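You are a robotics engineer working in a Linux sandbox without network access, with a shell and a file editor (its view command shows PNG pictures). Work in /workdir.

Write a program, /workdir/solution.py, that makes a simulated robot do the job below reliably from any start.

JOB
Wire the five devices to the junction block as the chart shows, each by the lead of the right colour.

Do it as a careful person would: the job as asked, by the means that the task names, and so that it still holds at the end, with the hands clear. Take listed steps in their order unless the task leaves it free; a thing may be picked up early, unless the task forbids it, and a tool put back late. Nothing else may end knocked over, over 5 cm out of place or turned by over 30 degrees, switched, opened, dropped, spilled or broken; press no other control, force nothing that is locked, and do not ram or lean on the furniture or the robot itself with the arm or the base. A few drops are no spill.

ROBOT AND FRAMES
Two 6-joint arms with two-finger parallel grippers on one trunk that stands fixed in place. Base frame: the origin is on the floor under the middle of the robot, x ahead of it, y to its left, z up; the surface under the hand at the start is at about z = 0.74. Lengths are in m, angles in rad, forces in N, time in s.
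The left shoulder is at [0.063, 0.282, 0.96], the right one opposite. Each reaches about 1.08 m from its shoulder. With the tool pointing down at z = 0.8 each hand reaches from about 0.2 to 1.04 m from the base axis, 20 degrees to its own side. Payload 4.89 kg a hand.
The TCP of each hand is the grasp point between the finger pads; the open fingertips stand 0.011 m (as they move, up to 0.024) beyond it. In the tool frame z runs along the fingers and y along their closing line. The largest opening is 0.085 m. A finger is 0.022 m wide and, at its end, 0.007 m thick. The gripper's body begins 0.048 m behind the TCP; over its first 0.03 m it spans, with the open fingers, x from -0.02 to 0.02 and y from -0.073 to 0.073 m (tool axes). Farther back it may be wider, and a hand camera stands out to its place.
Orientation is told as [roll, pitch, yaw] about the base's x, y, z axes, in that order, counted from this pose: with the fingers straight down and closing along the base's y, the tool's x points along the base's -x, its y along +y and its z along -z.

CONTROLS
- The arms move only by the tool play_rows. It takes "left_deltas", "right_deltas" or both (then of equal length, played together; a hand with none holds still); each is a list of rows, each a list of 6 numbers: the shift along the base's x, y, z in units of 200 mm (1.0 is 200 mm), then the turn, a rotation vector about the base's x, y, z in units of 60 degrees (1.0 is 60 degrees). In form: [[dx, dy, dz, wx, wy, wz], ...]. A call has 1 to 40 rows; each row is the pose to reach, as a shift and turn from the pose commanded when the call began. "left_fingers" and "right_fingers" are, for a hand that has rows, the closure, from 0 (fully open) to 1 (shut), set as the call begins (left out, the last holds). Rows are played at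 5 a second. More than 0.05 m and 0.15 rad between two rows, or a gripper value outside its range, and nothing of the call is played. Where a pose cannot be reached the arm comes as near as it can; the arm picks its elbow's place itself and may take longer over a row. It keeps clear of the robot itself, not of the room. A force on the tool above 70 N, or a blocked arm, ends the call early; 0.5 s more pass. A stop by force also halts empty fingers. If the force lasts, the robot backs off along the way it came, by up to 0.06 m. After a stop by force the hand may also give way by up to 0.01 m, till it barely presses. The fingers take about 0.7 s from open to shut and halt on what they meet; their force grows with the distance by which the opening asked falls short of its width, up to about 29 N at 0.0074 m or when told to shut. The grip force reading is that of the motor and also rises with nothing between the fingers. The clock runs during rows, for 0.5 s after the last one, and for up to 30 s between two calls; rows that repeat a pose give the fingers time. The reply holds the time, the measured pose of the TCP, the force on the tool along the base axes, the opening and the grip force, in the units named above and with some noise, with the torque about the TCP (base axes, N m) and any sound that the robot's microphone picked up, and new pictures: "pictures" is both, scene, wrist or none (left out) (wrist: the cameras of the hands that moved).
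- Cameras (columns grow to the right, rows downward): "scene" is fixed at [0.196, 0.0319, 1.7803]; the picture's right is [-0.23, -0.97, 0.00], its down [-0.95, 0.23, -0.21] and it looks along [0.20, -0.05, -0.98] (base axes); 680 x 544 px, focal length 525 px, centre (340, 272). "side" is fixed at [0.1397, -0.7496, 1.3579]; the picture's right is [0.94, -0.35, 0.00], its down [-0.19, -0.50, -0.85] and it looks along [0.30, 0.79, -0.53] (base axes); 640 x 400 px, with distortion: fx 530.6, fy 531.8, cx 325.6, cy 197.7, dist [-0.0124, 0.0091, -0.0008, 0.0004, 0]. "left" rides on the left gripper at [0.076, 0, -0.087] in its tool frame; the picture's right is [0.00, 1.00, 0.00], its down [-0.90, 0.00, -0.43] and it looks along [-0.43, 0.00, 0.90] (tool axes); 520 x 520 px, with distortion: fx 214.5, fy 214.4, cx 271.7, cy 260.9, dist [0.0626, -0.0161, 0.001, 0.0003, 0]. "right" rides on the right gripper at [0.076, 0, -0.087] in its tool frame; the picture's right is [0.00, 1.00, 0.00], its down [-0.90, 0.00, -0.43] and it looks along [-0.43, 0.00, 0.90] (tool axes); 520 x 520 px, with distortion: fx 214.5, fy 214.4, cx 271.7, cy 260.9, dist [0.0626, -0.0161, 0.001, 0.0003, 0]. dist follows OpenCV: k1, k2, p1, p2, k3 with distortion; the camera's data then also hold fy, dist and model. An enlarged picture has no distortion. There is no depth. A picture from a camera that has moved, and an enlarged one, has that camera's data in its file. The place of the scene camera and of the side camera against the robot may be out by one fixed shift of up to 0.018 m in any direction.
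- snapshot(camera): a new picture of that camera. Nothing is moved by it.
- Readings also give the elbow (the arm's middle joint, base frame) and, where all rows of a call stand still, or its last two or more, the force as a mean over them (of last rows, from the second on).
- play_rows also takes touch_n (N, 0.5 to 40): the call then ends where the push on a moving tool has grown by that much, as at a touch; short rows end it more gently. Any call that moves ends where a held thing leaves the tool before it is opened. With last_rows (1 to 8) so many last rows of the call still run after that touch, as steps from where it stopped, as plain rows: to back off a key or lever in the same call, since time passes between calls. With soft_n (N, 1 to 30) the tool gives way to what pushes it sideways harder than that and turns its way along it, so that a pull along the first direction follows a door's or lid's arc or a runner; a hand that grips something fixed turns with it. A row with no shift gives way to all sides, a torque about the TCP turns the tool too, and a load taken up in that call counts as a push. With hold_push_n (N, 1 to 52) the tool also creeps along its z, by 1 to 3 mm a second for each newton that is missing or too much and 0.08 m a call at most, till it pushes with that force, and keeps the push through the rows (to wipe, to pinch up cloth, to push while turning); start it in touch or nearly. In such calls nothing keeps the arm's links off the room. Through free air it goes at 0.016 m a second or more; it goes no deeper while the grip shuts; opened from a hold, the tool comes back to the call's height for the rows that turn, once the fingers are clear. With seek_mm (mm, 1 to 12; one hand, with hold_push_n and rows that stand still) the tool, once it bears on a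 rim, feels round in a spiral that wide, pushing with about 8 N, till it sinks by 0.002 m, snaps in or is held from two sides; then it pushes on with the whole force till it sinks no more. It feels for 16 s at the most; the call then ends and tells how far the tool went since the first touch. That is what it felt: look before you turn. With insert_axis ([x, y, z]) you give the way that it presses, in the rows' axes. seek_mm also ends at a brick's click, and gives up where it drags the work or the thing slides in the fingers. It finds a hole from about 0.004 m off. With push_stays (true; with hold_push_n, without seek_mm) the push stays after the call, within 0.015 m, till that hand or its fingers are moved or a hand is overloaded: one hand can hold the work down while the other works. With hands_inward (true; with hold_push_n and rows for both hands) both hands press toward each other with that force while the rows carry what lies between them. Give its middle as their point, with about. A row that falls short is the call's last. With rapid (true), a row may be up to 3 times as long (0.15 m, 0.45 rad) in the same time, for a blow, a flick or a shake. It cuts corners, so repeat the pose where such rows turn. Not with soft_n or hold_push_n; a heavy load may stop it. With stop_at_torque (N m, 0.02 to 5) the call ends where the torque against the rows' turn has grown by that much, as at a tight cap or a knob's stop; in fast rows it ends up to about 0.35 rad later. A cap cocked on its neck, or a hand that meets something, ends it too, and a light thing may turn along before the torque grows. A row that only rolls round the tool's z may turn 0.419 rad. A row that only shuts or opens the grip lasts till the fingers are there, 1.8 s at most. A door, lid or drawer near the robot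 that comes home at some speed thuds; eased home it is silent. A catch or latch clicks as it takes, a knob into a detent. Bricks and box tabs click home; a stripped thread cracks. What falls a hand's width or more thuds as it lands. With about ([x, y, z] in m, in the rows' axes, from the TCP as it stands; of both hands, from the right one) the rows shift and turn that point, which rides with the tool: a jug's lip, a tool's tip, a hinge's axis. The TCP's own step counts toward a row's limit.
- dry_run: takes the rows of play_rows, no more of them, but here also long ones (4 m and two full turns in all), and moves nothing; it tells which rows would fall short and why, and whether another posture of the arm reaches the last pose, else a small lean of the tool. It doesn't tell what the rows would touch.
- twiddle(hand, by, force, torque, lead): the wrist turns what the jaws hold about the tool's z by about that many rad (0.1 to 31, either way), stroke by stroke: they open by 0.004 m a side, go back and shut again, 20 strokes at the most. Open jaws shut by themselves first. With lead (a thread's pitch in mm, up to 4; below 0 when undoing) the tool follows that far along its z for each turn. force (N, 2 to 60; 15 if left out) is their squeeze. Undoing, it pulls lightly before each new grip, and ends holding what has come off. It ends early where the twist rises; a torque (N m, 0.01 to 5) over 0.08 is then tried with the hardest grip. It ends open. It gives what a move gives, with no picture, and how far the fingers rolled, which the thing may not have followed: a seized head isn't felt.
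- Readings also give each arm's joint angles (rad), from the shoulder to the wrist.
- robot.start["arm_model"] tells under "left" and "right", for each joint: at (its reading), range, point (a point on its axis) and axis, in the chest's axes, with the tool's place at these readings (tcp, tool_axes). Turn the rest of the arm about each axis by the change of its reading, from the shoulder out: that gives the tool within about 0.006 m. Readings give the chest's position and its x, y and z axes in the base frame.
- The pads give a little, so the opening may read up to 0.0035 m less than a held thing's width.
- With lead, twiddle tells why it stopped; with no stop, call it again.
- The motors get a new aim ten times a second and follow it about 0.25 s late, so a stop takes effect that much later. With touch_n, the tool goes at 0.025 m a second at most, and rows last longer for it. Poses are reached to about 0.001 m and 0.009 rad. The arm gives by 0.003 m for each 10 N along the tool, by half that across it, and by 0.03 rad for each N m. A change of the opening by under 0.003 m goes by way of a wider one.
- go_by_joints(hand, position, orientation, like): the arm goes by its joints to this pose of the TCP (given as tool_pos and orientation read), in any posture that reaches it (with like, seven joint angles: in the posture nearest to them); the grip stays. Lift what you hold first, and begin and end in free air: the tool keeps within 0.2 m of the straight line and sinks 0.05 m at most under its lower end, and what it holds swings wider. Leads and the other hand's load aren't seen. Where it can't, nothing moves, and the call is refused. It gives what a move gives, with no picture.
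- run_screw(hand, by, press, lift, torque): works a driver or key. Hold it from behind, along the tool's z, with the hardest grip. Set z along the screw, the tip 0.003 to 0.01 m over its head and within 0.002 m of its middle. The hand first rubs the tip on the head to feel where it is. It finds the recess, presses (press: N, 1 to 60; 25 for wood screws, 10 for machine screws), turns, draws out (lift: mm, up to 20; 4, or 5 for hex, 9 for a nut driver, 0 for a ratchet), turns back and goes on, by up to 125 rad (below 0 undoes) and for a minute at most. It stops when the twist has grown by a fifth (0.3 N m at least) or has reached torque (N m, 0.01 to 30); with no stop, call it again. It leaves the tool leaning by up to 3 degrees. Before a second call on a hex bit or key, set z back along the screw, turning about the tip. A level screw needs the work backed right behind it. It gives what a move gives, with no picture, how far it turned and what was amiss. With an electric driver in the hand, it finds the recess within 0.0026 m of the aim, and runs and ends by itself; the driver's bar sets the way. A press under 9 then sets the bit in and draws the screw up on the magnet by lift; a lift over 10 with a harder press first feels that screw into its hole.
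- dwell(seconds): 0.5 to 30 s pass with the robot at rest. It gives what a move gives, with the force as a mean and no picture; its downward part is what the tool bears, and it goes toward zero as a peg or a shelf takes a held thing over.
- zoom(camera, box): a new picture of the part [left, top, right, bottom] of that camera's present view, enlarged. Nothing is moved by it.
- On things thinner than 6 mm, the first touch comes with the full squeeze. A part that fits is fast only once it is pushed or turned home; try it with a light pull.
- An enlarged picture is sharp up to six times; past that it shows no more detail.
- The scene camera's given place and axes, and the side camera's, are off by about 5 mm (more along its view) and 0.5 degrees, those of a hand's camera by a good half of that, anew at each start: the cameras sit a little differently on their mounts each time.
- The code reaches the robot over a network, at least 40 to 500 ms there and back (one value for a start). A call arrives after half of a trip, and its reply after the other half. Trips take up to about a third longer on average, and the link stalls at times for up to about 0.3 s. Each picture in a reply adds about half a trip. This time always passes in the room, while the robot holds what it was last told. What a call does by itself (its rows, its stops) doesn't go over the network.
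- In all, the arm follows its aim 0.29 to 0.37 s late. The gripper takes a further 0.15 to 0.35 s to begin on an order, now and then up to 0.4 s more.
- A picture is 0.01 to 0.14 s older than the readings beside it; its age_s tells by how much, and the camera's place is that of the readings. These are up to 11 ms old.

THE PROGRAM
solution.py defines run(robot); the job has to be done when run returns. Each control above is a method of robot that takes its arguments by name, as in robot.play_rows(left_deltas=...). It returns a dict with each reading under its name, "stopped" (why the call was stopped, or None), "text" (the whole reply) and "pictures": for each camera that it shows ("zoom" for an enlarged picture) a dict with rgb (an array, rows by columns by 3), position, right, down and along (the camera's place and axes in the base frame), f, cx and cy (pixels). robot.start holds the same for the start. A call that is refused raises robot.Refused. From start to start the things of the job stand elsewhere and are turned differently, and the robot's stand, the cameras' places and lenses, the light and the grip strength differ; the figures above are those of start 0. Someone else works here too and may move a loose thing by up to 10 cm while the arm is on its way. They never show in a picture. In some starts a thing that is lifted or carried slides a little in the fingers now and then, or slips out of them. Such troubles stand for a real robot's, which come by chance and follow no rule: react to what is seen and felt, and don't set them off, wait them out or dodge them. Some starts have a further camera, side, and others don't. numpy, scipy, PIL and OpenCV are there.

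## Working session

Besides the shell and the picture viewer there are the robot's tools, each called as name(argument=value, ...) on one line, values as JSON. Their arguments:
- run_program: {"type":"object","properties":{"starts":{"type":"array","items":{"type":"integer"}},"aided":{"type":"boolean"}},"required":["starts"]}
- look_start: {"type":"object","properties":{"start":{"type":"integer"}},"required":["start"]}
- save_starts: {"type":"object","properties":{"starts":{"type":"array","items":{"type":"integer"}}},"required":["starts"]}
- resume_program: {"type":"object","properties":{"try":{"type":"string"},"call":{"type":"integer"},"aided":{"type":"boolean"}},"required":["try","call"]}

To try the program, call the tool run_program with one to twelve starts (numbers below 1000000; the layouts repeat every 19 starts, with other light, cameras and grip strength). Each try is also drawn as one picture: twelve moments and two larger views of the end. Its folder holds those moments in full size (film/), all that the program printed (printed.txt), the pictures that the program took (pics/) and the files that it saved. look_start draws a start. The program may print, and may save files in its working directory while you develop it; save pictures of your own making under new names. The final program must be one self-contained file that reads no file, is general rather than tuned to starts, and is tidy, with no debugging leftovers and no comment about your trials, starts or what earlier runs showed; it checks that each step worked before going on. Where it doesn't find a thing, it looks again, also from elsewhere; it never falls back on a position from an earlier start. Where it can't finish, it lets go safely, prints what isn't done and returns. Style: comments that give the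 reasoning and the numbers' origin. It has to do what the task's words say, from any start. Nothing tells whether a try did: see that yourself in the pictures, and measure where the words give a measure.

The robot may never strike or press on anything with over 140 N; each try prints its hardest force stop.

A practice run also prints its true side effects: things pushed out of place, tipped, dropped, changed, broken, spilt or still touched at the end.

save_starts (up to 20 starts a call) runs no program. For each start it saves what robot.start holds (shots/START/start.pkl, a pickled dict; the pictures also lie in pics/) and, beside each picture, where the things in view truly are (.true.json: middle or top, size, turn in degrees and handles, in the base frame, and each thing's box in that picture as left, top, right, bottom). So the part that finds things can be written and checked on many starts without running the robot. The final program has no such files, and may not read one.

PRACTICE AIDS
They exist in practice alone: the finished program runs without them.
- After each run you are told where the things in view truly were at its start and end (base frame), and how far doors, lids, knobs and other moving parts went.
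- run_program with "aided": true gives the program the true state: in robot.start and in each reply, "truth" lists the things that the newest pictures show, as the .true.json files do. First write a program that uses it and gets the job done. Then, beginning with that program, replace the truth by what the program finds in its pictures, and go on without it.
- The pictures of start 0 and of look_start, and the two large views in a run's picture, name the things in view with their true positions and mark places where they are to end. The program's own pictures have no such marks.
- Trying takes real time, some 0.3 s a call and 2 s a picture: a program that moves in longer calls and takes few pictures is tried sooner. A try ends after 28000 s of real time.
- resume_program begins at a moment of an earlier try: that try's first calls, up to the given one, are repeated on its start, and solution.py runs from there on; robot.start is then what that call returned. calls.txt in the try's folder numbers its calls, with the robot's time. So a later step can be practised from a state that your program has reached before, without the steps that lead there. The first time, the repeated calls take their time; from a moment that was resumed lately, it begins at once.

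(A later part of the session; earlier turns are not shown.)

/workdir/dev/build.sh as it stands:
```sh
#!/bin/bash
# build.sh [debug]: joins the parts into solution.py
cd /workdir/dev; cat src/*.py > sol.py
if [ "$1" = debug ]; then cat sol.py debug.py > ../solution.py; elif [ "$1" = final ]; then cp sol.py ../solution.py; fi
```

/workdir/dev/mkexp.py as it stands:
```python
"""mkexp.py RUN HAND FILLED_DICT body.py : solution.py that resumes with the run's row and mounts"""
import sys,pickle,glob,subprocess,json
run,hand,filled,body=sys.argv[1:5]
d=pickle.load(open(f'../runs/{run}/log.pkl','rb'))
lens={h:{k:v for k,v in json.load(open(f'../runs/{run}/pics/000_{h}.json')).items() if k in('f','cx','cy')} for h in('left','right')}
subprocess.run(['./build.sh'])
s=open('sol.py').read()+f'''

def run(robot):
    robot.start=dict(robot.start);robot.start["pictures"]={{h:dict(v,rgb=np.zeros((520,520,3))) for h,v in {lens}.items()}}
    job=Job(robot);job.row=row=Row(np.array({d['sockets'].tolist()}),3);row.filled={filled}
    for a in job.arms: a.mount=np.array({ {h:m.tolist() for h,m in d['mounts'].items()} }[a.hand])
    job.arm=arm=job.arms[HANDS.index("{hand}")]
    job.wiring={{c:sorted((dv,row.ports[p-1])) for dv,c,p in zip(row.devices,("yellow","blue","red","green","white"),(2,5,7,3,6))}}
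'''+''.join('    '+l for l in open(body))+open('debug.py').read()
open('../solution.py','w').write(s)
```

run_program(starts=[0,1,2,3,6,8], aided=true)

```text
start 0: the program ran to its end; ended at 872 s after 399 calls; force stops 0; side effects: none; picture: runs/013_start0/film.png
truly, at the start (base frame, m): yellow lead middle [0.569, 0.233, 0.743]; yellow plug middle [0.511, 0.107, 0.747], turned 101.0 degrees; yellow plug middle [0.549, 0.085, 0.747], turned 1.0 degrees; blue lead middle [0.504, -0.249, 0.745]; blue plug middle [0.489, -0.105, 0.747], turned -8.0 degrees; blue plug middle [0.536, -0.112, 0.747], turned -126.0 degrees; red lead middle [0.332, 0.068, 0.743]; red plug middle [0.297, -0.074, 0.747], turned 99.0 degrees; red plug middle [0.341, -0.078, 0.747], turned 136.0 degrees; green lead middle [0.425, 0.148, 0.743]; green plug middle [0.332, 0.036, 0.747], turned -66.0 degrees; green plug middle [0.369, 0.014, 0.747], turned 23.0 degrees; white lead middle [0.431, -0.213, 0.743]; white plug middle [0.392, -0.071, 0.747], turned 172.0 degrees; white plug middle [0.422, -0.072, 0.747], turned 76.0 degrees; wiring chart middle [0.838, 0.008, 0.873], turned -90.0 degrees
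truly, at the end (base frame, m): yellow lead middle [0.496, 0.165, 0.762]; yellow plug middle [0.595, 0.31, 0.78], turned 102.0 degrees; yellow plug middle [0.595, 0.023, 0.78], turned -97.0 degrees; blue lead middle [0.523, 0.137, 0.766]; blue plug middle [0.601, 0.351, 0.754], turned 153.0 degrees; blue plug middle [0.594, -0.075, 0.78], turned 94.0 degrees; red lead middle [0.454, 0.013, 0.755]; red plug middle [0.594, -0.142, 0.781], turned 5.0 degrees; red plug middle [0.551, 0.187, 0.748], turned 34.0 degrees; green lead middle [0.465, -0.135, 0.759]; green plug middle [0.594, -0.26, 0.78], turned 66.0 degrees; green plug middle [0.595, -0.01, 0.78], turned 62.0 degrees; white lead middle [0.47, -0.245, 0.759]; white plug middle [0.595, -0.11, 0.78], turned -86.0 degrees; white plug middle [0.595, -0.36, 0.78], turned 117.0 degrees
e high 0.0034 force [0.7 1.  1.4]
   width 0.0001
   shift green traced 99 pinch 15 0 [ 0.4012  0.0521  0.7657 -1.7183  0.12    0.    ] way [ 0.4042 -0.0544  0.8424 -1.2183  0.12    0.    ] [ 0.3963 -0.0298  0.7737 -1.2183  0.12    0.    ]
   take high -0.0004 force [0.9 0.4 1.6]
   width 0.0035
   width 0.0035
yellow plug [ 0.5267 -0.0106  0.7468] -1.59 to 0 room 0.001 crowding 0.52
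   shift yellow traced 99 pinch 5 0 [ 0.5304  0.0339  0.7657 -1.5016  0.12    0.    ] way [ 0.4381  0.184   0.8022 -1.2516  0.12    0.    ] [ 0.4381  0.184   0.7737 -1.2516  0.12    0.    ]
   take high -0.0002 force [ 1.1 -0.9  1.1]
   width 0.0034
      heard 318 pop
   width 0.0034
green plug [ 0.4205 -0.1682  0.7468] -1.25 to 11 room 0.045 crowding 0.0
   close [ 0.4221 -0.1686  0.7468] -1.24 1.6 room 0.045 crowding 0.0 0.025
   take high 0.0005 force [ 0.6  0.4 -0.9]
   width 0.0138
   ready 0.0138 [-0.7  0.4 -0.9] [-0.018   0.0005 -0.0007]
      heard 338 snap
   pushed 0.0138 [-13.7  -0.3   1.5] [0.0006 0.0005 0.0003] ['snap']
   eased [ 8.7  0.2 -1.3] [-0.0008  0.0005  0.0001] ['snap']
yellow plug [0.4656 0.1268 0.7468] -1.02 to 0 room 0.045 crowding 0.01
   close [0.4671 0.1263 0.7468] -1.02 1.37 room 0.045 crowding 0.0 0.025
   take high 0.0003 force [ 0.1 -0.9  0. ]
   width 0.0142
      heard 355 pop
   ready 0.0142 [ 0.4 -0.9  0.4] [-0.0176 -0.0001 -0.0004]
      heard 358 snap
   pushed 0.0142 [-9.1  1.8  1.5] [ 0.0019 -0.0001  0.0001] ['snap']
   eased [ 6.3  1.8 -1.5] [ 0.0016 -0.0001 -0.0002] ['snap']
yellow plug [0.5456 0.1775 0.7468] -1.05 to 4 room 0.0 crowding 0.24
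   shift yellow traced 101 pinch 13 0 [ 0.4975  0.2461  0.7657 -0.7816  0.12    0.    ] way [ 0.406   0.2565  0.8336 -0.7816  0.12    0.    ] [ 0.3974  0.2687  0.7737 -0.7816  0.12    0.    ]
      stopped 370 stopped in row 13 (left hand): the force on the tool changed by as much as was asked; the 
   take high 0.0016 force [-0.2 -0.5  1.6]
   width 0.0031
   width 0.0031
yellow plug [0.4656 0.1792 0.7468] -1.61 to 4 room 0.034 crowding 0.01
   close [0.4656 0.179  0.7468] -1.61 1.6 room 0.035 crowding 0.01 0.023
   take high 0.0002 force [-0.2 -0.6  0.5]
   width 0.0144
   ready 0.0135 [-0.1 -0.2 -0.1] [-0.0172 -0.      0.0001]
      heard 392 snap
   pushed 0.0135 [-11.6   1.6   2.4] [0.0005 0.0001 0.0001] ['snap']
   eased [ 9.4 -1.3 -1.1] [ 0.0001  0.0002 -0.0003] ['snap']
{7: 'blue', 1: 'blue', 12: 'white', 8: 'white', 5: 'green', 2: 'red', 9: 'red', 11: 'green', 0: 'yellow', 4: 'yellow'}

start 1: the program ran to its end; ended at 688 s after 319 calls; force stops 0; side effects: none; picture: runs/013_start1/film.png
truly, at the start (base frame, m): yellow lead middle [0.513, 0.248, 0.743]; yellow plug middle [0.49, 0.103, 0.747], turned 127.0 degrees; yellow plug middle [0.534, 0.103, 0.747], turned 41.0 degrees; blue lead middle [0.383, -0.292, 0.745]; blue plug middle [0.313, -0.157, 0.748], turned -56.0 degrees; blue plug middle [0.373, -0.151, 0.748], turned -114.0 degrees; red lead middle [0.281, 0.188, 0.743]; red plug middle [0.247, 0.042, 0.747], turned 68.0 degrees; red plug middle [0.298, 0.047, 0.747], turned 35.0 degrees; green lead middle [0.359, 0.265, 0.745]; green plug middle [0.343, 0.119, 0.747], turned -171.0 degrees; green plug middle [0.389, 0.131, 0.748], turned -10.0 degrees; white lead middle [0.387, -0.205, 0.743]; white plug middle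 [0.46, -0.078, 0.747], turned 96.0 degrees; white plug middle [0.494, -0.107, 0.747], turned 19.0 degrees; wiring chart middle [0.785, -0.106, 0.873], turned -92.0 degrees
truly, at the end (base frame, m): yellow lead middle [0.48, 0.228, 0.771]; yellow plug middle [0.545, 0.36, 0.78], turned -89.0 degrees; yellow plug middle [0.544, 0.074, 0.78], turned -93.0 degrees; blue lead middle [0.484, 0.262, 0.776]; blue plug middle [0.545, 0.27, 0.78], turned -86.0 degrees; blue plug middle [0.464, 0.11, 0.75], turned -53.0 degrees; red lead middle [0.447, 0.089, 0.761]; red plug middle [0.545, -0.092, 0.78], turned 110.0 degrees; red plug middle [0.545, 0.18, 0.78], turned -91.0 degrees; green lead middle [0.434, -0.084, 0.762]; green plug middle [0.545, -0.21, 0.78], turned 86.0 degrees; green plug middle [0.545, 0.04, 0.78], turned 82.0 degrees; white lead middle [0.416, -0.184, 0.756]; white plug middle [0.545, -0.06, 0.78], turned 24.0 degrees; white plug middle [0.545, -0.31, 0.78], turned -73.0 degrees
   0.4]
   width 0.0136
   ready 0.0136 [ 0.2 -0.4 -0.7] [-0.0188  0.0009  0.0002]
      heard 225 snap
      stopped 225 stopped in row 26 (left hand): the force on the tool changed by as much as was asked; the 
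   pushed 0.0136 [ 0.2 -1.  -0.1] [ 0.0006 -0.0001  0.0002] ['snap']
   eased [-0.6  1.1 -0.5] [ 0.0006 -0.0001  0.0002] ['snap']
red plug [ 0.2525 -0.0063  0.7477] -1.76 to 9 room 0.045 crowding 0.0
   close [ 0.2526 -0.006   0.7477] -1.75 1.6 room 0.045 crowding 0.0 0.025
   take high 0.0001 force [-0.3 -0.3 -0.7]
   width 0.0137
   ready 0.0137 [-0.5  0.  -0.9] [-0.0182 -0.0008 -0.0001]
      heard 244 snap
   pushed 0.0137 [-12.7   1.1   3.5] [ 0.001  -0.0005 -0.0001] ['snap']
   eased [ 6.7 -1.3  0.8] [ 0.0006 -0.0004 -0.0005] ['snap']
yellow plug [0.5086 0.053  0.7477] -1.26 to 0 room 0.003 crowding 0.0
   shift yellow traced 100 pinch 7 0 [ 0.4939  0.1059  0.7666 -1.1749  0.12    0.    ] way [ 0.3783  0.3036  0.8111 -1.1749  0.12    0.    ] [ 0.3783  0.3036  0.7746 -1.1749  0.12    0.    ]
   take high -0.0008 force [-0.9  1.1  0.4]
   width 0.0036
   width 0.0036
yellow plug [ 0.5227 -0.0284  0.7477] -1.0 to 0 room 0.0 crowding 0.27
   shift yellow traced 85 pinch 15 0 [ 0.4739  0.0528  0.7666 -1.1783  0.12    0.    ] way [ 0.4328  0.1367  0.8432 -1.4283  0.12    0.    ] [ 0.4254  0.1614  0.7746 -1.4283  0.12    0.    ]
   take high 0.0005 force [-0.4 -0.1  0. ]
   width 0.0031
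   width 0.0031
yellow plug [ 0.4261 -0.0077  0.7477] -1.37 to 0 room 0.036 crowding 0.02
   close [ 0.4279 -0.0067  0.7477] -1.35 1.6 room 0.036 crowding 0.23 0.0215
   take high -0.0 force [0.4 0.3 0.2]
   width 0.0144
      heard 290 pop
   ready 0.0144 [-0.6 -0.1  0.4] [-0.0176 -0.0001 -0.0005]
      heard 293 snap
      stopped 293 stopped in row 24 (left hand): the force on the tool changed by as much as was asked; the 
   pushed 0.0144 [ 0.3 -0.6 -0.5] [0.0017 0.0001 0.0004] ['snap']
   eased [ 0.1 -0.6  0.2] [0.0017 0.0001 0.0004] ['snap']
yellow plug [0.3539 0.2229 0.7477] -1.63 to 4 room 0.045 crowding 0.0
   close [0.3551 0.2223 0.7477] -1.61 1.6 room 0.045 crowding 0.0 0.025
   take high -0.0 force [-0.1  0.4 -0.2]
   width 0.0139
   ready 0.0139 [0.1 0.  0. ] [-0.0189 -0.0005  0.0003]
      heard 312 snap
   pushed 0.0139 [-11.4  -2.5   0.1] [ 0.0011 -0.0001  0.0002] ['snap']
   eased [ 9.6 -3.3 -2.9] [ 0.0006 -0.0001 -0.0003] ['snap']
{12: 'white', 8: 'white', 5: 'green', 11: 'green', 7: 'blue', 1: 'blue', 2: 'red', 9: 'red', 0: 'yellow', 4: 'yellow'}

start 2: the program ran to its end; ended at 922 s after 431 calls; force stops 0; side effects: none; picture: runs/013_start2/film.png
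truly, at the start (base frame, m): yellow lead middle [0.406, 0.22, 0.743]; yellow plug middle [0.459, 0.084, 0.747], turned 157.0 degrees; yellow plug middle [0.497, 0.105, 0.747], turned 71.0 degrees; blue lead middle [0.367, -0.343, 0.743]; blue plug middle [0.347, -0.198, 0.747], turned 21.0 degrees; blue plug middle [0.392, -0.199, 0.747], turned 51.0 degrees; red lead middle [0.248, 0.237, 0.744]; red plug middle [0.238, 0.091, 0.747], turned 179.0 degrees; red plug middle [0.279, 0.095, 0.747], turned -175.0 degrees; green lead middle [0.294, 0.235, 0.743]; green plug middle [0.323, 0.088, 0.747], turned 103.0 degrees; green plug middle [0.362, 0.11, 0.747], turned 41.0 degrees; white lead middle [0.484, -0.19, 0.743]; white plug middle [0.47, -0.045, 0.747], turned 137.0 degrees; white plug middle [0.514, -0.047, 0.747], turned 29.0 degrees; wiring chart middle [0.786, -0.007, 0.873], turned -87.0 degrees
truly, at the end (base frame, m): yellow lead middle [0.424, 0.203, 0.755]; yellow plug middle [0.544, 0.073, 0.779], turned 117.0 degrees; yellow plug middle [0.545, 0.36, 0.78], turned 95.0 degrees; blue lead middle [0.424, 0.12, 0.757]; blue plug middle [0.545, 0.27, 0.78], turned -66.0 degrees; blue plug middle [0.545, -0.026, 0.78], turned 55.0 degrees; red lead middle [0.446, -0.106, 0.766]; red plug middle [0.544, -0.094, 0.78], turned -83.0 degrees; red plug middle [0.447, 0.098, 0.751], turned 28.0 degrees; green lead middle [0.419, -0.1, 0.756]; green plug middle [0.545, -0.21, 0.78], turned 122.0 degrees; green plug middle [0.545, 0.039, 0.78], turned 97.0 degrees; white lead middle [0.428, -0.207, 0.757]; white plug middle [0.545, -0.309, 0.78], turned -91.0 degrees; white plug middle [0.381, -0.028, 0.747], turned 10.0 degrees
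 0.748 ] 1.66 1.24 room 0.029 crowding 1.74 0.025
   no pinch
white plug [ 0.4289 -0.0326  0.748 ] -2.23 to 12 room 0.014 crowding 0.92
   close [ 0.4276 -0.0213  0.748 ] 1.68 1.24 room 0.028 crowding 1.66 0.025
   no pinch
white plug [ 0.4281 -0.0329  0.748 ] -2.21 to 8 room 0.014 crowding 0.88
   close [ 0.4276 -0.0216  0.748 ] 1.66 1.24 room 0.029 crowding 1.65 0.025
   no pinch
white plug [ 0.4281 -0.031   0.748 ] -2.32 to 12 room 0.016 crowding 0.77
   close [ 0.427 -0.021  0.748] 1.67 1.23 room 0.029 crowding 1.69 0.025
   no pinch
white plug [ 0.4256 -0.0191  0.748 ] 1.65 to 12 room 0.03 crowding 0.47
   close [ 0.4212 -0.0245  0.748 ] -2.65 1.08 room 0.016 crowding 0.35 0.0195
   shift white traced 101 pinch 13 3.7 [ 0.4329 -0.1054  0.7668 -0.8932  0.12    0.    ] way [ 0.3608 -0.0604  0.8354 -1.4932  0.12    0.    ] [ 0.362  -0.0761  0.7748 -1.4932  0.12    0.    ]
      stopped 369 stopped in row 14 (right hand): the force on the tool changed by as much as was asked; the
   take high 0.0034 force [1.2 0.  2.1]
   width 0.0
white plug [0.4391 0.0005 0.748 ] 1.32 to 12 room 0.023 crowding 1.53
   close [0.439  0.0001 0.748 ] 1.32 1.53 room 0.023 crowding 1.47 0.0215
   shift white traced 101 pinch 7 0 [ 0.4262 -0.0527  0.7668  1.4084  0.12    0.    ] way [ 0.3425 -0.0228  0.8114  1.4084  0.12    0.    ] [ 0.3425 -0.0228  0.7748  1.4084  0.12    0.    ]
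   take high -0.0003 force [ 0.2 -0.2  0.2]
   width 0.0037
   width 0.0037
white plug [ 0.4228 -0.0003  0.748 ] 0.77 to 12 room 0.045 crowding 0.65
   close [0.4224 0.0002 0.748 ] 0.81 1.5 room 0.045 crowding 0.96 0.025
   shift white traced 100 pinch 7 0 [ 0.3888 -0.0424  0.7668  1.2184  0.12    0.    ] way [ 0.4118 -0.0822  0.8112  0.9684  0.12    0.    ] [ 0.4118 -0.0822  0.7748  0.9684  0.12    0.    ]
      stopped 402 stopped in row 14 (right hand): the force on the tool changed by as much as was asked; the
   take high 0.0025 force [-0.2 -0.3  2.4]
   width 0.0021
   width 0.0021
white plug [ 0.4455 -0.0379  0.748 ] 0.77 to 12 room 0.032 crowding 0.0
   close [ 0.4454 -0.0378  0.748 ] 0.75 1.56 room 0.032 crowding 0.0 0.025
   take high 0.0006 force [0.8 0.2 0.1]
   width 0.0138
   ready 0.0138 [-0.1  0.8  0.3] [-0.0181  0.0003 -0.0008]
      heard 424 snap
   pushed 0.014 [-12.4  -0.3   2.5] [ 0.0006 -0.0001 -0.0003] ['snap']
   eased [ 9.3  1.2 -1.6] [ 0.0002 -0.0002 -0.0005] ['snap']
{0: 'yellow', 4: 'yellow', 7: 'blue', 1: 'blue', 5: 'green', 11: 'green', 2: 'red', 9: 'red', 12: 'white'}

start 3: the program ran to its end; ended at 860 s after 411 calls; force stops 0; side effects: none; picture: runs/013_start3/film.png
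truly, at the start (base frame, m): yellow lead middle [0.435, 0.133, 0.743]; yellow plug middle [0.433, -0.013, 0.747], turned 130.0 degrees; yellow plug middle [0.477, -0.007, 0.747], turned 54.0 degrees; blue lead middle [0.341, -0.169, 0.743]; blue plug middle [0.303, -0.029, 0.747], turned 29.0 degrees; blue plug middle [0.347, -0.024, 0.747], turned 59.0 degrees; red lead middle [0.296, 0.289, 0.744]; red plug middle [0.266, 0.138, 0.747], turned 79.0 degrees; red plug middle [0.312, 0.156, 0.748], turned -163.0 degrees; green lead middle [0.36, 0.223, 0.744]; green plug middle [0.367, 0.084, 0.747], turned 27.0 degrees; green plug middle [0.386, 0.078, 0.747], turned 6.0 degrees; white lead middle [0.488, -0.285, 0.743]; white plug middle [0.42, -0.156, 0.747], turned 159.0 degrees; white plug middle [0.461, -0.141, 0.747], turned 51.0 degrees; wiring chart middle [0.765, 0.039, 0.873], turned -93.0 degrees
truly, at the end (base frame, m): yellow lead middle [0.421, 0.216, 0.756]; yellow plug middle [0.544, 0.073, 0.779], turned -150.0 degrees; yellow plug middle [0.544, 0.36, 0.78], turned -151.0 degrees; blue lead middle [0.432, 0.132, 0.765]; blue plug middle [0.544, 0.27, 0.78], turned -70.0 degrees; blue plug middle [0.544, -0.026, 0.78], turned 68.0 degrees; red lead middle [0.418, 0.049, 0.76]; red plug middle [0.544, -0.092, 0.781], turned 48.0 degrees; red plug middle [0.543, 0.181, 0.779], turned -144.0 degrees; green lead middle [0.437, -0.089, 0.767]; green plug middle [0.544, -0.21, 0.78], turned -89.0 degrees; green plug middle [0.544, 0.039, 0.78], turned -88.0 degrees; white lead middle [0.416, -0.184, 0.757]; white plug middle [0.544, -0.059, 0.779], turned 48.0 degrees; white plug middle [0.545, -0.31, 0.78], turned -64.0 degrees
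2 1.57 room 0.045 crowding 0.25 0.025
      stopped 306 stopped in row 13 (left hand): the force on the tool changed by as much as was asked; the 
   take high 0.0016 force [0.2 0.  0.6]
   width 0.014
   ready 0.014 [-0.9  1.  -0.8] [-0.018  -0.0006  0.0002]
      heard 313 snap
   pushed 0.014 [-13.5   3.3   2.1] [ 0.0012  0.0002 -0.001 ] ['snap']
   eased [ 8.2  0.  -2.2] [ 0.0008  0.0002 -0.0014] ['snap']
green plug [0.3922 0.0241 0.748 ] -1.84 to 11 room 0.045 crowding 0.0
   close [0.393  0.0224 0.748 ] -1.82 1.6 room 0.045 crowding 0.0 0.025
   take high 0.0005 force [ 0.  -0.8 -0.3]
   width 0.0139
   ready 0.0139 [-0.3 -0.2 -0.6] [-0.0184  0.0011  0.0011]
      heard 332 snap
   pushed 0.0139 [-8.2  3.   1. ] [ 0.0026  0.     -0.0002] ['snap']
   eased [ 3.3 -0.2 -2.2] [ 0.0024  0.0002 -0.0005] ['snap']
red plug [0.394  0.2215 0.748 ] -1.55 to 2 room 0.045 crowding 0.0
   close [0.3947 0.221  0.748 ] -1.53 1.6 room 0.045 crowding 0.0 0.025
   take high 0.0002 force [ 0.7 -0.2  0.2]
   width 0.0139
   ready 0.0139 [-0.4  0.5 -0.7] [-0.0174  0.0011 -0.0008]
   pushed 0.0139 [-9.6  2.6  1.8] [ 0.0008  0.0002 -0.0003] []
   eased [ 9.3  0.9 -2.1] [ 0.0003  0.0002 -0.0005] []
red plug [0.2423 0.083  0.748 ] -2.03 to 2 room 0.045 crowding 0.0
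   close [0.2415 0.0821 0.748 ] -2.05 1.6 room 0.045 crowding 0.0 0.025
   take high -0.0011 force [-0.6 -0.9  0.3]
   width 0.0141
      heard 368 snap
   ready 0.014 [-14.2  -1.5   7.2] [-0.0225 -0.0008  0.0017]
   pushed 0.014 [-11.   -2.3  13.9] [ 0.0022 -0.0011  0.0049] []
   eased [ 1.8 -1.1  2.8] [ 0.     -0.0004  0.0054] []
red plug [0.5232 0.147  0.748 ] -0.36 to 9 room 0.017 crowding 0.0
   close [0.5227 0.1472 0.748 ] -0.29 1.58 room 0.018 crowding 0.0 0.025
   take high 0.0006 force [0.3 0.  0.6]
   width 0.0141
   ready 0.0141 [-0.5  1.3 -0.2] [-0.0171 -0.0002 -0.0003]
      heard 389 snap
   pushed 0.0141 [-9.8  2.   1.9] [ 0.0009  0.0004 -0.0001] ['snap']
   eased [ 6.3  3.1 -0.9] [ 0.0007  0.0003 -0.0005] ['snap']
red plug [0.5222 0.1893 0.748 ] -3.06 to 2 room 0.0 crowding 0.0
   no pinch
red plug [0.522  0.1893 0.748 ] -3.06 to 2 room 0.0 crowding 0.0
   no pinch
red plug [0.5217 0.1893 0.748 ] -3.06 to 2 room 0.0 crowding 0.0
   no pinch
red plug [0.5221 0.1898 0.748 ] -3.09 to 2 room 0.0 crowding 0.0
   no pinch
red plug [0.5224 0.1893 0.748 ] -3.06 to 2 room 0.0 crowding 0.0
   no pinch
{0: 'yellow', 4: 'yellow', 12: 'white', 8: 'white', 7: 'blue', 1: 'blue', 5: 'green', 11: 'green', 9: 'red'}

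start 6: the program ran to its end; ended at 1005 s after 452 calls; force stops 0; side effects: none; picture: runs/013_start6/film.png
truly, at the start (base frame, m): yellow lead middle [0.522, 0.185, 0.743]; yellow plug middle [0.528, 0.037, 0.747], turned 159.0 degrees; yellow plug middle [0.567, 0.056, 0.747], turned 58.0 degrees; blue lead middle [0.446, -0.279, 0.743]; blue plug middle [0.436, -0.134, 0.747], turned 17.0 degrees; blue plug middle [0.48, -0.137, 0.747], turned 47.0 degrees; red lead middle [0.311, 0.17, 0.734]; red plug middle [0.352, 0.03, 0.747], turned -153.0 degrees; red plug middle [0.391, 0.05, 0.747], turned -153.0 degrees; green lead middle [0.427, 0.308, 0.743]; green plug middle [0.454, 0.165, 0.747], turned 137.0 degrees; green plug middle [0.496, 0.18, 0.747], turned 81.0 degrees; white lead middle [0.563, -0.325, 0.743]; white plug middle [0.565, -0.18, 0.747], turned 131.0 degrees; white plug middle [0.608, -0.186, 0.747], turned 23.0 degrees; wiring chart middle [0.86, -0.009, 0.873], turned -92.0 degrees
truly, at the end (base frame, m): yellow lead middle [0.532, 0.203, 0.757]; yellow plug middle [0.641, 0.072, 0.779], turned -166.0 degrees; yellow plug middle [0.644, 0.36, 0.78], turned 124.0 degrees; blue lead middle [0.523, 0.113, 0.758]; blue plug middle [0.64, 0.269, 0.779], turned -78.0 degrees; blue plug middle [0.645, -0.026, 0.78], turned 57.0 degrees; red lead middle [0.509, 0.026, 0.754]; red plug middle [0.642, -0.092, 0.78], turned -97.0 degrees; red plug middle [0.624, 0.063, 0.747], turned -120.0 degrees; green lead middle [0.529, -0.053, 0.759]; green plug middle [0.645, -0.21, 0.78], turned 92.0 degrees; green plug middle [0.645, 0.04, 0.78], turned -91.0 degrees; white lead middle [0.562, -0.152, 0.767]; white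 plug middle [0.644, -0.06, 0.779], turned -138.0 degrees; white plug middle [0.644, -0.308, 0.78], turned 99.0 degrees
4  0.1]
   width 0.014
   ready 0.014 [0.5 0.2 0. ] [-0.0183 -0.0002  0.0009]
      stopped 358 stopped in row 13 (right hand): the force on the tool changed by as much as was asked; the
   pushed 0.014 [-0.6 -2.4  2.7] [-0.0071 -0.0003  0.0013] []
   eased [-0.7 -3.7  2.3] [-0.0071 -0.0003  0.0013] []
green plug [ 0.61   -0.207   0.7473] -0.88 to 11 room 0.015 crowding 0.0
   close [ 0.6103 -0.2079  0.7473] -0.88 1.58 room 0.015 crowding 0.0 0.025
   take high -0.0008 force [-0.4 -0.8 -0.5]
   width 0.014
   ready 0.014 [ 0.7 -0.4 -0.1] [-0.0184  0.0002 -0.0019]
      stopped 377 stopped in row 23 (right hand): the force on the tool changed by as much as was asked; the
   pushed 0.014 [ 3.2 -1.1 -1.1] [-0.0013 -0.0002  0.0011] []
   eased [-0.3 -1.4  2.5] [-0.0016 -0.0002  0.0007] []
green plug [ 0.6563 -0.2265  0.7473] -0.07 to 11 room 0.0 crowding 0.0
   shift green traced 101 pinch 7 0 [ 0.6032 -0.2185  0.7661 -0.5183  0.12    0.    ] way [ 0.4596 -0.2218  0.8098 -0.5183  0.12    0.    ] [ 0.4596 -0.2218  0.7741 -0.5183  0.12    0.    ]
   take high 0.0009 force [-0.6  1.3  0.5]
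   width 0.0067
   width 0.0065
green plug [ 0.5235 -0.0193  0.7473] 1.56 to 11 room 0.029 crowding 0.23
   close [ 0.5225 -0.0179  0.7473] 1.49 1.55 room 0.033 crowding 0.24 0.025
   take high 0.0007 force [ 0.4  0.3 -0.3]
   width 0.0139
   ready 0.0142 [ 0.3 -0.3 -1.3] [-0.0186  0.0001  0.0009]
      stopped 411 stopped in row 23 (right hand): the force on the tool changed by as much as was asked; the
   pushed 0.0138 [-1.8 -0.9  0.1] [-0.003  -0.0003 -0.0004] []
   eased [ 1.7 -2.4  0.6] [-0.003  -0.0002 -0.0003] []
green plug [ 0.6505 -0.2224  0.7473] -0.11 to 11 room 0.0 crowding 0.07
   shift green traced 101 pinch 7 0 [ 0.5967 -0.2162  0.7661 -0.3816  0.12    0.    ] way [ 0.4388 -0.2236  0.8103 -0.3816  0.12    0.    ] [ 0.4388 -0.2236  0.7741 -0.3816  0.12    0.    ]
   take high -0.0001 force [0.3 0.3 0.2]
   width 0.0044
   width 0.0044
green plug [ 0.4764 -0.2258  0.7473] -1.03 to 11 room 0.045 crowding 0.0
   close [ 0.4763 -0.2279  0.7473] -1.03 1.6 room 0.045 crowding 0.0 0.025
   take high 0.0004 force [-0.6  0.2 -0.4]
   width 0.0141
   ready 0.0141 [-0.7  0.7  0.6] [-0.018   0.0004 -0.0009]
      heard 445 snap
   pushed 0.0141 [-12.8   2.1   0.6] [ 0.0015 -0.0004  0.0003] ['snap']
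   eased [ 9.1  4.  -2.8] [ 0.001  -0.0004  0.0001] ['snap']
{0: 'yellow', 4: 'yellow', 12: 'white', 8: 'white', 7: 'blue', 1: 'blue', 2: 'red', 9: 'red', 5: 'green', 11: 'green'}

start 8: the program ran to its end; ended at 903 s after 403 calls; force stops 0; side effects: none; picture: runs/013_start8/film.png
truly, at the start (base frame, m): yellow lead middle [0.41, 0.121, 0.746]; yellow plug middle [0.436, -0.02, 0.747], turned 163.0 degrees; yellow plug middle [0.478, -0.006, 0.747], turned 37.0 degrees; blue lead middle [0.309, -0.248, 0.743]; blue plug middle [0.291, -0.104, 0.747], turned 20.0 degrees; blue plug middle [0.335, -0.105, 0.747], turned 50.0 degrees; red lead middle [0.312, 0.121, 0.743]; red plug middle [0.286, -0.004, 0.747], turned 61.0 degrees; red plug middle [0.324, -0.026, 0.747], turned 120.0 degrees; green lead middle [0.422, 0.282, 0.743]; green plug middle [0.334, 0.165, 0.747], turned 57.0 degrees; green plug middle [0.373, 0.144, 0.747], turned 25.0 degrees; white lead middle [0.516, -0.257, 0.743]; white plug middle [0.449, -0.138, 0.747], turned -166.0 degrees; white plug middle [0.483, -0.112, 0.747], turned 57.0 degrees; wiring chart middle [0.758, 0.031, 0.873], turned -89.0 degrees
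truly, at the end (base frame, m): yellow lead middle [0.428, 0.188, 0.759]; yellow plug middle [0.545, 0.073, 0.779], turned 144.0 degrees; yellow plug middle [0.544, 0.359, 0.78], turned 108.0 degrees; blue lead middle [0.425, 0.122, 0.758]; blue plug middle [0.545, 0.27, 0.78], turned 85.0 degrees; blue plug middle [0.542, -0.027, 0.78], turned -4.0 degrees; red lead middle [0.44, 0.045, 0.762]; red plug middle [0.545, 0.18, 0.78], turned -180.0 degrees; red plug middle [0.545, -0.092, 0.78], turned 90.0 degrees; green lead middle [0.427, 0.16, 0.755]; green plug middle [0.238, 0.147, 0.747], turned 101.0 degrees; green plug middle [0.545, 0.04, 0.78], turned -91.0 degrees; white lead middle [0.435, -0.187, 0.761]; white plug middle [0.545, -0.31, 0.78], turned 55.0 degrees; white plug middle [0.544, -0.059, 0.78], turned -77.0 degrees
   pushed 0.0139 [-13.8  -1.1   3.3] [ 0.0005 -0.      0.    ] ['snap']
   eased [ 8.8  0.7 -3.1] [-0.0006 -0.     -0.0005] ['snap']
green plug [0.5456 0.0471 0.7473] -0.08 to 11 room 0.0 crowding 0.01
   shift green traced 101 pinch 15 0 [ 0.4722  0.0926  0.7662 -1.3416  0.12    0.    ] way [ 0.3538  0.0569  0.8359 -2.0916  0.12    0.    ] [ 0.3495  0.0735  0.7742 -2.0916  0.12    0.    ]
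green plug [0.5456 0.0469 0.7473] -0.1 to 11 room 0.0 crowding 0.02
   shift green traced 101 pinch 15 0 [ 0.472   0.0926  0.7662 -1.3616  0.12    0.    ] way [ 0.3539  0.057   0.836  -2.1116  0.12    0.    ] [ 0.3495  0.0738  0.7742 -2.1116  0.12    0.    ]
green plug [0.5461 0.0468 0.7473] -0.09 to 11 room 0.0 crowding 0.02
   shift green traced 101 pinch 15 0 [ 0.4722  0.0923  0.7662 -1.3516  0.12    0.    ] way [ 0.3536  0.0569  0.8362 -2.1016  0.12    0.    ] [ 0.349   0.0738  0.7742 -2.1016  0.12    0.    ]
green plug [0.5454 0.0468 0.7473] -0.11 to 11 room 0.0 crowding 0.01
   shift green traced 101 pinch 15 0 [ 0.4716  0.093   0.7662 -1.2783  0.12    0.    ] way [ 0.3542  0.057   0.8364 -2.0283  0.12    0.    ] [ 0.3497  0.0743  0.7742 -2.0283  0.12    0.    ]
green plug [0.5455 0.047  0.7473] -0.09 to 11 room 0.0 crowding 0.01
   shift green traced 101 pinch 15 0 [ 0.4722  0.093   0.7662 -1.3516  0.12    0.    ] way [ 0.3542  0.057   0.836  -2.1016  0.12    0.    ] [ 0.3498  0.0738  0.7742 -2.1016  0.12    0.    ]
green plug [0.5456 0.0469 0.7473] -0.1 to 11 room 0.0 crowding 0.01
      dry right hand would fall short: row 5 (row 5: joint 6 at its end (1 is at the shoulder); short by 0.037 m and 0.017 rad; no clear posture reaches the last pose from here; it does with the tool turned by 
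   shift green traced 101 pinch 17 0 [ 0.4722  0.1028  0.7662 -1.5416  0.12    0.    ] way [ 0.3606  0.0577  0.8411 -2.2916  0.12    0.    ] [ 0.3566  0.0811  0.7742 -2.2916  0.12    0.    ]
   take high 0.0012 force [-0.3  0.1  0.1]
   width 0.0028
   width 0.0028
green plug [ 0.3554 -0.0033  0.7473] -1.46 to 5 room 0.045 crowding 0.0
   close [ 0.3557 -0.003   0.7473] -1.46 1.6 room 0.045 crowding 0.0 0.025
   take high -0.0006 force [ 0.2 -0.4  0.7]
   width 0.0135
   ready 0.0141 [-0.4 -0.6  0.2] [-0.019   0.0008  0.0005]
      heard 396 snap
   pushed 0.0135 [-13.    1.2   1.5] [0.0014 0.0001 0.0003] ['snap']
   eased [ 7.1  0.1 -2.8] [ 0.0011  0.0002 -0.0001] ['snap']
{0: 'yellow', 4: 'yellow', 7: 'blue', 1: 'blue', 2: 'red', 9: 'red', 12: 'white', 8: 'white', 5: 'green'}
```

```bash
cd /workdir
cut -c1-150 runs/013_start0/printed.txt | grep -v "^   width\|^   close\|eased" | head -90
```

```text
row [0.6094 0.31   0.7799] [0.6096 0.0224 0.7797] [ 0.6094 -0.3602  0.78  ] 0.00021
edge -0.3439999999999999
yellow plug [0.5502 0.0896 0.7468] -2.09 to 0 room 0.0 crowding 0.0
   shift yellow traced 101 pinch 67 -0.6 [0.5502 0.2861 0.7657 0.637  0.12   0.    ] way [0.4171 0.092  0.9224 1.987  0.12   0.    ] [0.3309 0.1837 0.
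   take high 0.0006 force [ 0.4 -0.2  0.4]
blue plug [ 0.534  -0.1139  0.7468] 1.24 to 7 room 0.024 crowding 0.0
   take high 0.0002 force [0.2 0.2 0.1]
   ready 0.0139 [ 0.7 -1.   0. ] [-0.0176 -0.      0.0004]
      heard 57 snap
      stopped 57 stopped in row 25 (right hand): the force on the tool changed by as much as was asked; the
   pushed 0.0139 [-0.1  0.3 -0.7] [ 0.0003  0.0001 -0.0001] ['snap']
blue plug [ 0.3896 -0.0188  0.7468] 2.2 to 1 room 0.045 crowding 0.0
   take high 0.0006 force [0.3 0.  0.2]
   ready 0.014 [-0.5  0.6 -0.1] [-0.018   0.0005 -0.0005]
      heard 76 snap
      stopped 76 stopped in row 25 (right hand): the force on the tool changed by as much as was asked; the
   pushed 0.014 [-1.3  0.6 -0.7] [-0.0005  0.0001  0.    ] ['snap']
yellow plug [0.4893 0.0531 0.7468] -1.1 to 0 room 0.045 crowding 2.0
   shift yellow traced 99 pinch 5 0 [ 0.4704  0.0936  0.7657 -0.9216  0.12    0.    ] way [ 0.4373  0.024   0.8023 -1.1716  0.12    0.    ] [ 0.4373  
      stopped 92 stopped in row 14 (left hand): the force on the tool changed by as much as was asked; the 
   take high -0.0003 force [-0.4  1.2  0.7]
white plug [ 0.3832 -0.0539  0.7468] 1.88 to 12 room 0.045 crowding 2.0
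      dry right hand would fall short: row 6, 7 (row 6: joint 6 at its end (1 is at the shoulder); short by 0.015 m and 1.065 rad; another posture of 
   shift white traced 99 pinch 5 3.1 [ 0.3978 -0.0986  0.7657 -1.2632  0.12    0.    ] way [ 0.437  -0.1462  0.8025 -1.7632  0.12    0.    ] [ 0.437  
   take high -0.0003 force [ 0.  -0.8  0.5]
white plug [ 0.4567 -0.0745  0.7468] 1.41 to 12 room 0.045 crowding 0.0
   take high 0.0003 force [ 0.4 -0.4  1. ]
   ready 0.0141 [-0.4 -0.9  0.1] [-0.018   0.0004  0.0004]
      heard 136 snap
      stopped 136 stopped in row 25 (right hand): the force on the tool changed by as much as was asked; the
   pushed 0.0141 [-0.9 -0.6 -0.9] [ 0.      0.0003 -0.0001] ['snap']
white plug [ 0.421  -0.1206  0.7468] 1.11 to 8 room 0.045 crowding 0.0
   take high 0.0004 force [-0.5  0.6 -0.6]
   ready 0.0141 [-0.7 -0.8  0.2] [-0.0178 -0.0008 -0.0006]
      heard 155 snap
      stopped 155 stopped in row 24 (right hand): the force on the tool changed by as much as was asked; the
   pushed 0.0141 [-0.5  1.  -0.5] [-0.0005  0.0001  0.0001] ['snap']
green plug [0.3709 0.0165 0.7468] -2.1 to 5 room 0.045 crowding 0.08
   take high 0.0005 force [-0.6 -0.2 -0.2]
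   ready 0.0143 [ 0.7 -0.1 -0.5] [-0.0177 -0.0002 -0.0004]
      heard 175 snap
   pushed 0.0143 [-12.7   1.3   1.6] [ 0.0009  0.     -0.0002] ['snap']
green plug [0.3383 0.0356 0.7468] -1.98 to 11 room 0.045 crowding 0.56
      dry left hand would fall short: row 6, 7 (row 6: joint 6 at its end (1 is at the shoulder); short by 0.016 m and 1.134 rad; another posture of t
   shift green traced 99 pinch 15 3.1 [0.3804 0.1225 0.7657 1.0733 0.12   0.    ] way [0.4023 0.0909 0.8422 1.5733 0.12   0.    ] [0.4008 0.1165 0.773
   take high 0.0005 force [-0.3 -0.7 -0.4]
green plug [0.3603 0.0165 0.7468] -1.78 to 11 room 0.045 crowding 0.49
   shift green traced 49 pinch 15 3.1 [0.3893 0.1085 0.7657 1.0957 0.12   0.    ] way [0.4295 0.1909 0.842  1.3457 0.12   0.    ] [0.4308 0.2163 0.773
   take high 0.0002 force [-0.2 -0.2  0.2]
green plug [0.3641 0.0944 0.7468] -1.87 to 11 room 0.045 crowding 0.68
      dry left hand would fall short: row 6, 7 (row 6: joint 6 at its end (1 is at the shoulder); short by 0.017 m and 1.204 rad; another posture of t
   shift green traced 98 pinch 5 3.1 [0.3796 0.1388 0.7657 1.185  0.12   0.    ] way [0.4178 0.1864 0.8024 1.685  0.12   0.    ] [0.4178 0.1864 0.7737
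   take high -0.0001 force [-0.4  0.4 -0.3]
green plug [0.3696 0.0845 0.7468] -1.77 to 11 room 0.045 crowding 0.8
   gone
red plug [ 0.3811 -0.0738  0.7468] -1.44 to 2 room 0.045 crowding 0.0
   take high 0.0002 force [ 0.6 -0.6  0. ]
   ready 0.014 [ 0.3 -0.2 -0.1] [-0.0181 -0.0002 -0.0001]
      heard 260 snap
   pushed 0.014 [-14.    2.3   3.3] [ 0.0005 -0.0003 -0.0002] ['snap']
red plug [ 0.2997 -0.0784  0.7468] -1.76 to 9 room 0.045 crowding 0.0
   take high -0.0006 force [-0.4 -0.9  0.3]
   ready 0.014 [ 0.3  0.9 -0.5] [-0.0166 -0.0008  0.0002]
      heard 279 snap
   pushed 0.014 [-11.1  -0.6   1.2] [ 0.0008 -0.     -0.0001] ['snap']
green plug [ 0.3837 -0.0411  0.7468] -1.81 to 11 room 0.045 crowding 0.23
      stopped 291 stopped in row 13 (left hand): the force on the tool changed by as much as was asked; the 
   take high 0.0034 force [0.7 1.  1.4]
   shift green traced 99 pinch 15 0 [ 0.4012  0.0521  0.7657 -1.7183  0.12    0.    ] way [ 0.4042 -0.0544  0.8424 -1.2183  0.12    0.    ] [ 0.3963 -
   take high -0.0004 force [0.9 0.4 1.6]
yellow plug [ 0.5267 -0.0106  0.7468] -1.59 to 0 room 0.001 crowding 0.52
   shift yellow traced 99 pinch 5 0 [ 0.5304  0.0339  0.7657 -1.5016  0.12    0.    ] way [ 0.4381  0.184   0.8022 -1.2516  0.12    0.    ] [ 0.4381  
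   take high -0.0002 force [ 1.1 -0.9  1.1]
      heard 318 pop
green plug [ 0.4205 -0.1682  0.7468] -1.25 to 11 room 0.045 crowding 0.0
   take high 0.0005 force [ 0.6  0.4 -0.9]
   ready 0.0138 [-0.7  0.4 -0.9] [-0.018   0.0005 -0.0007]
      heard 338 snap
   pushed 0.0138 [-13.7  -0.3   1.5] [0.0006 0.0005 0.0003] ['snap']
yellow plug [0.4656 0.1268 0.7468] -1.02 to 0 room 0.045 crowding 0.01
   take high 0.0003 force [ 0.1 -0.9  0. ]
      heard 355 pop
   ready 0.0142 [ 0.4 -0.9  0.4] [-0.0176 -0.0001 -0.0004]
      heard 358 snap
   pushed 0.0142 [-9.1  1.8  1.5] [ 0.0019 -0.0001  0.0001] ['snap']
yellow plug [0.5456 0.1775 0.7468] -1.05 to 4 room 0.0 crowding 0.24
   shift yellow traced 101 pinch 13 0 [ 0.4975  0.2461  0.7657 -0.7816  0.12    0.    ] way [ 0.406   0.2565  0.8336 -0.7816  0.12    0.    ] [ 0.3974
      stopped 370 stopped in row 13 (left hand): the force on the tool changed by as much as was asked; the 
   take high 0.0016 force [-0.2 -0.5  1.6]
yellow plug [0.4656 0.1792 0.7468] -1.61 to 4 room 0.034 crowding 0.01
```

```bash
cd /workdir/dev && python3 rl.py 013_start0 1 2 3 4 5 6 7 8 9 10 11 12 13 14 15 16 17 18 19 20 21
```

```text
(no output)
```

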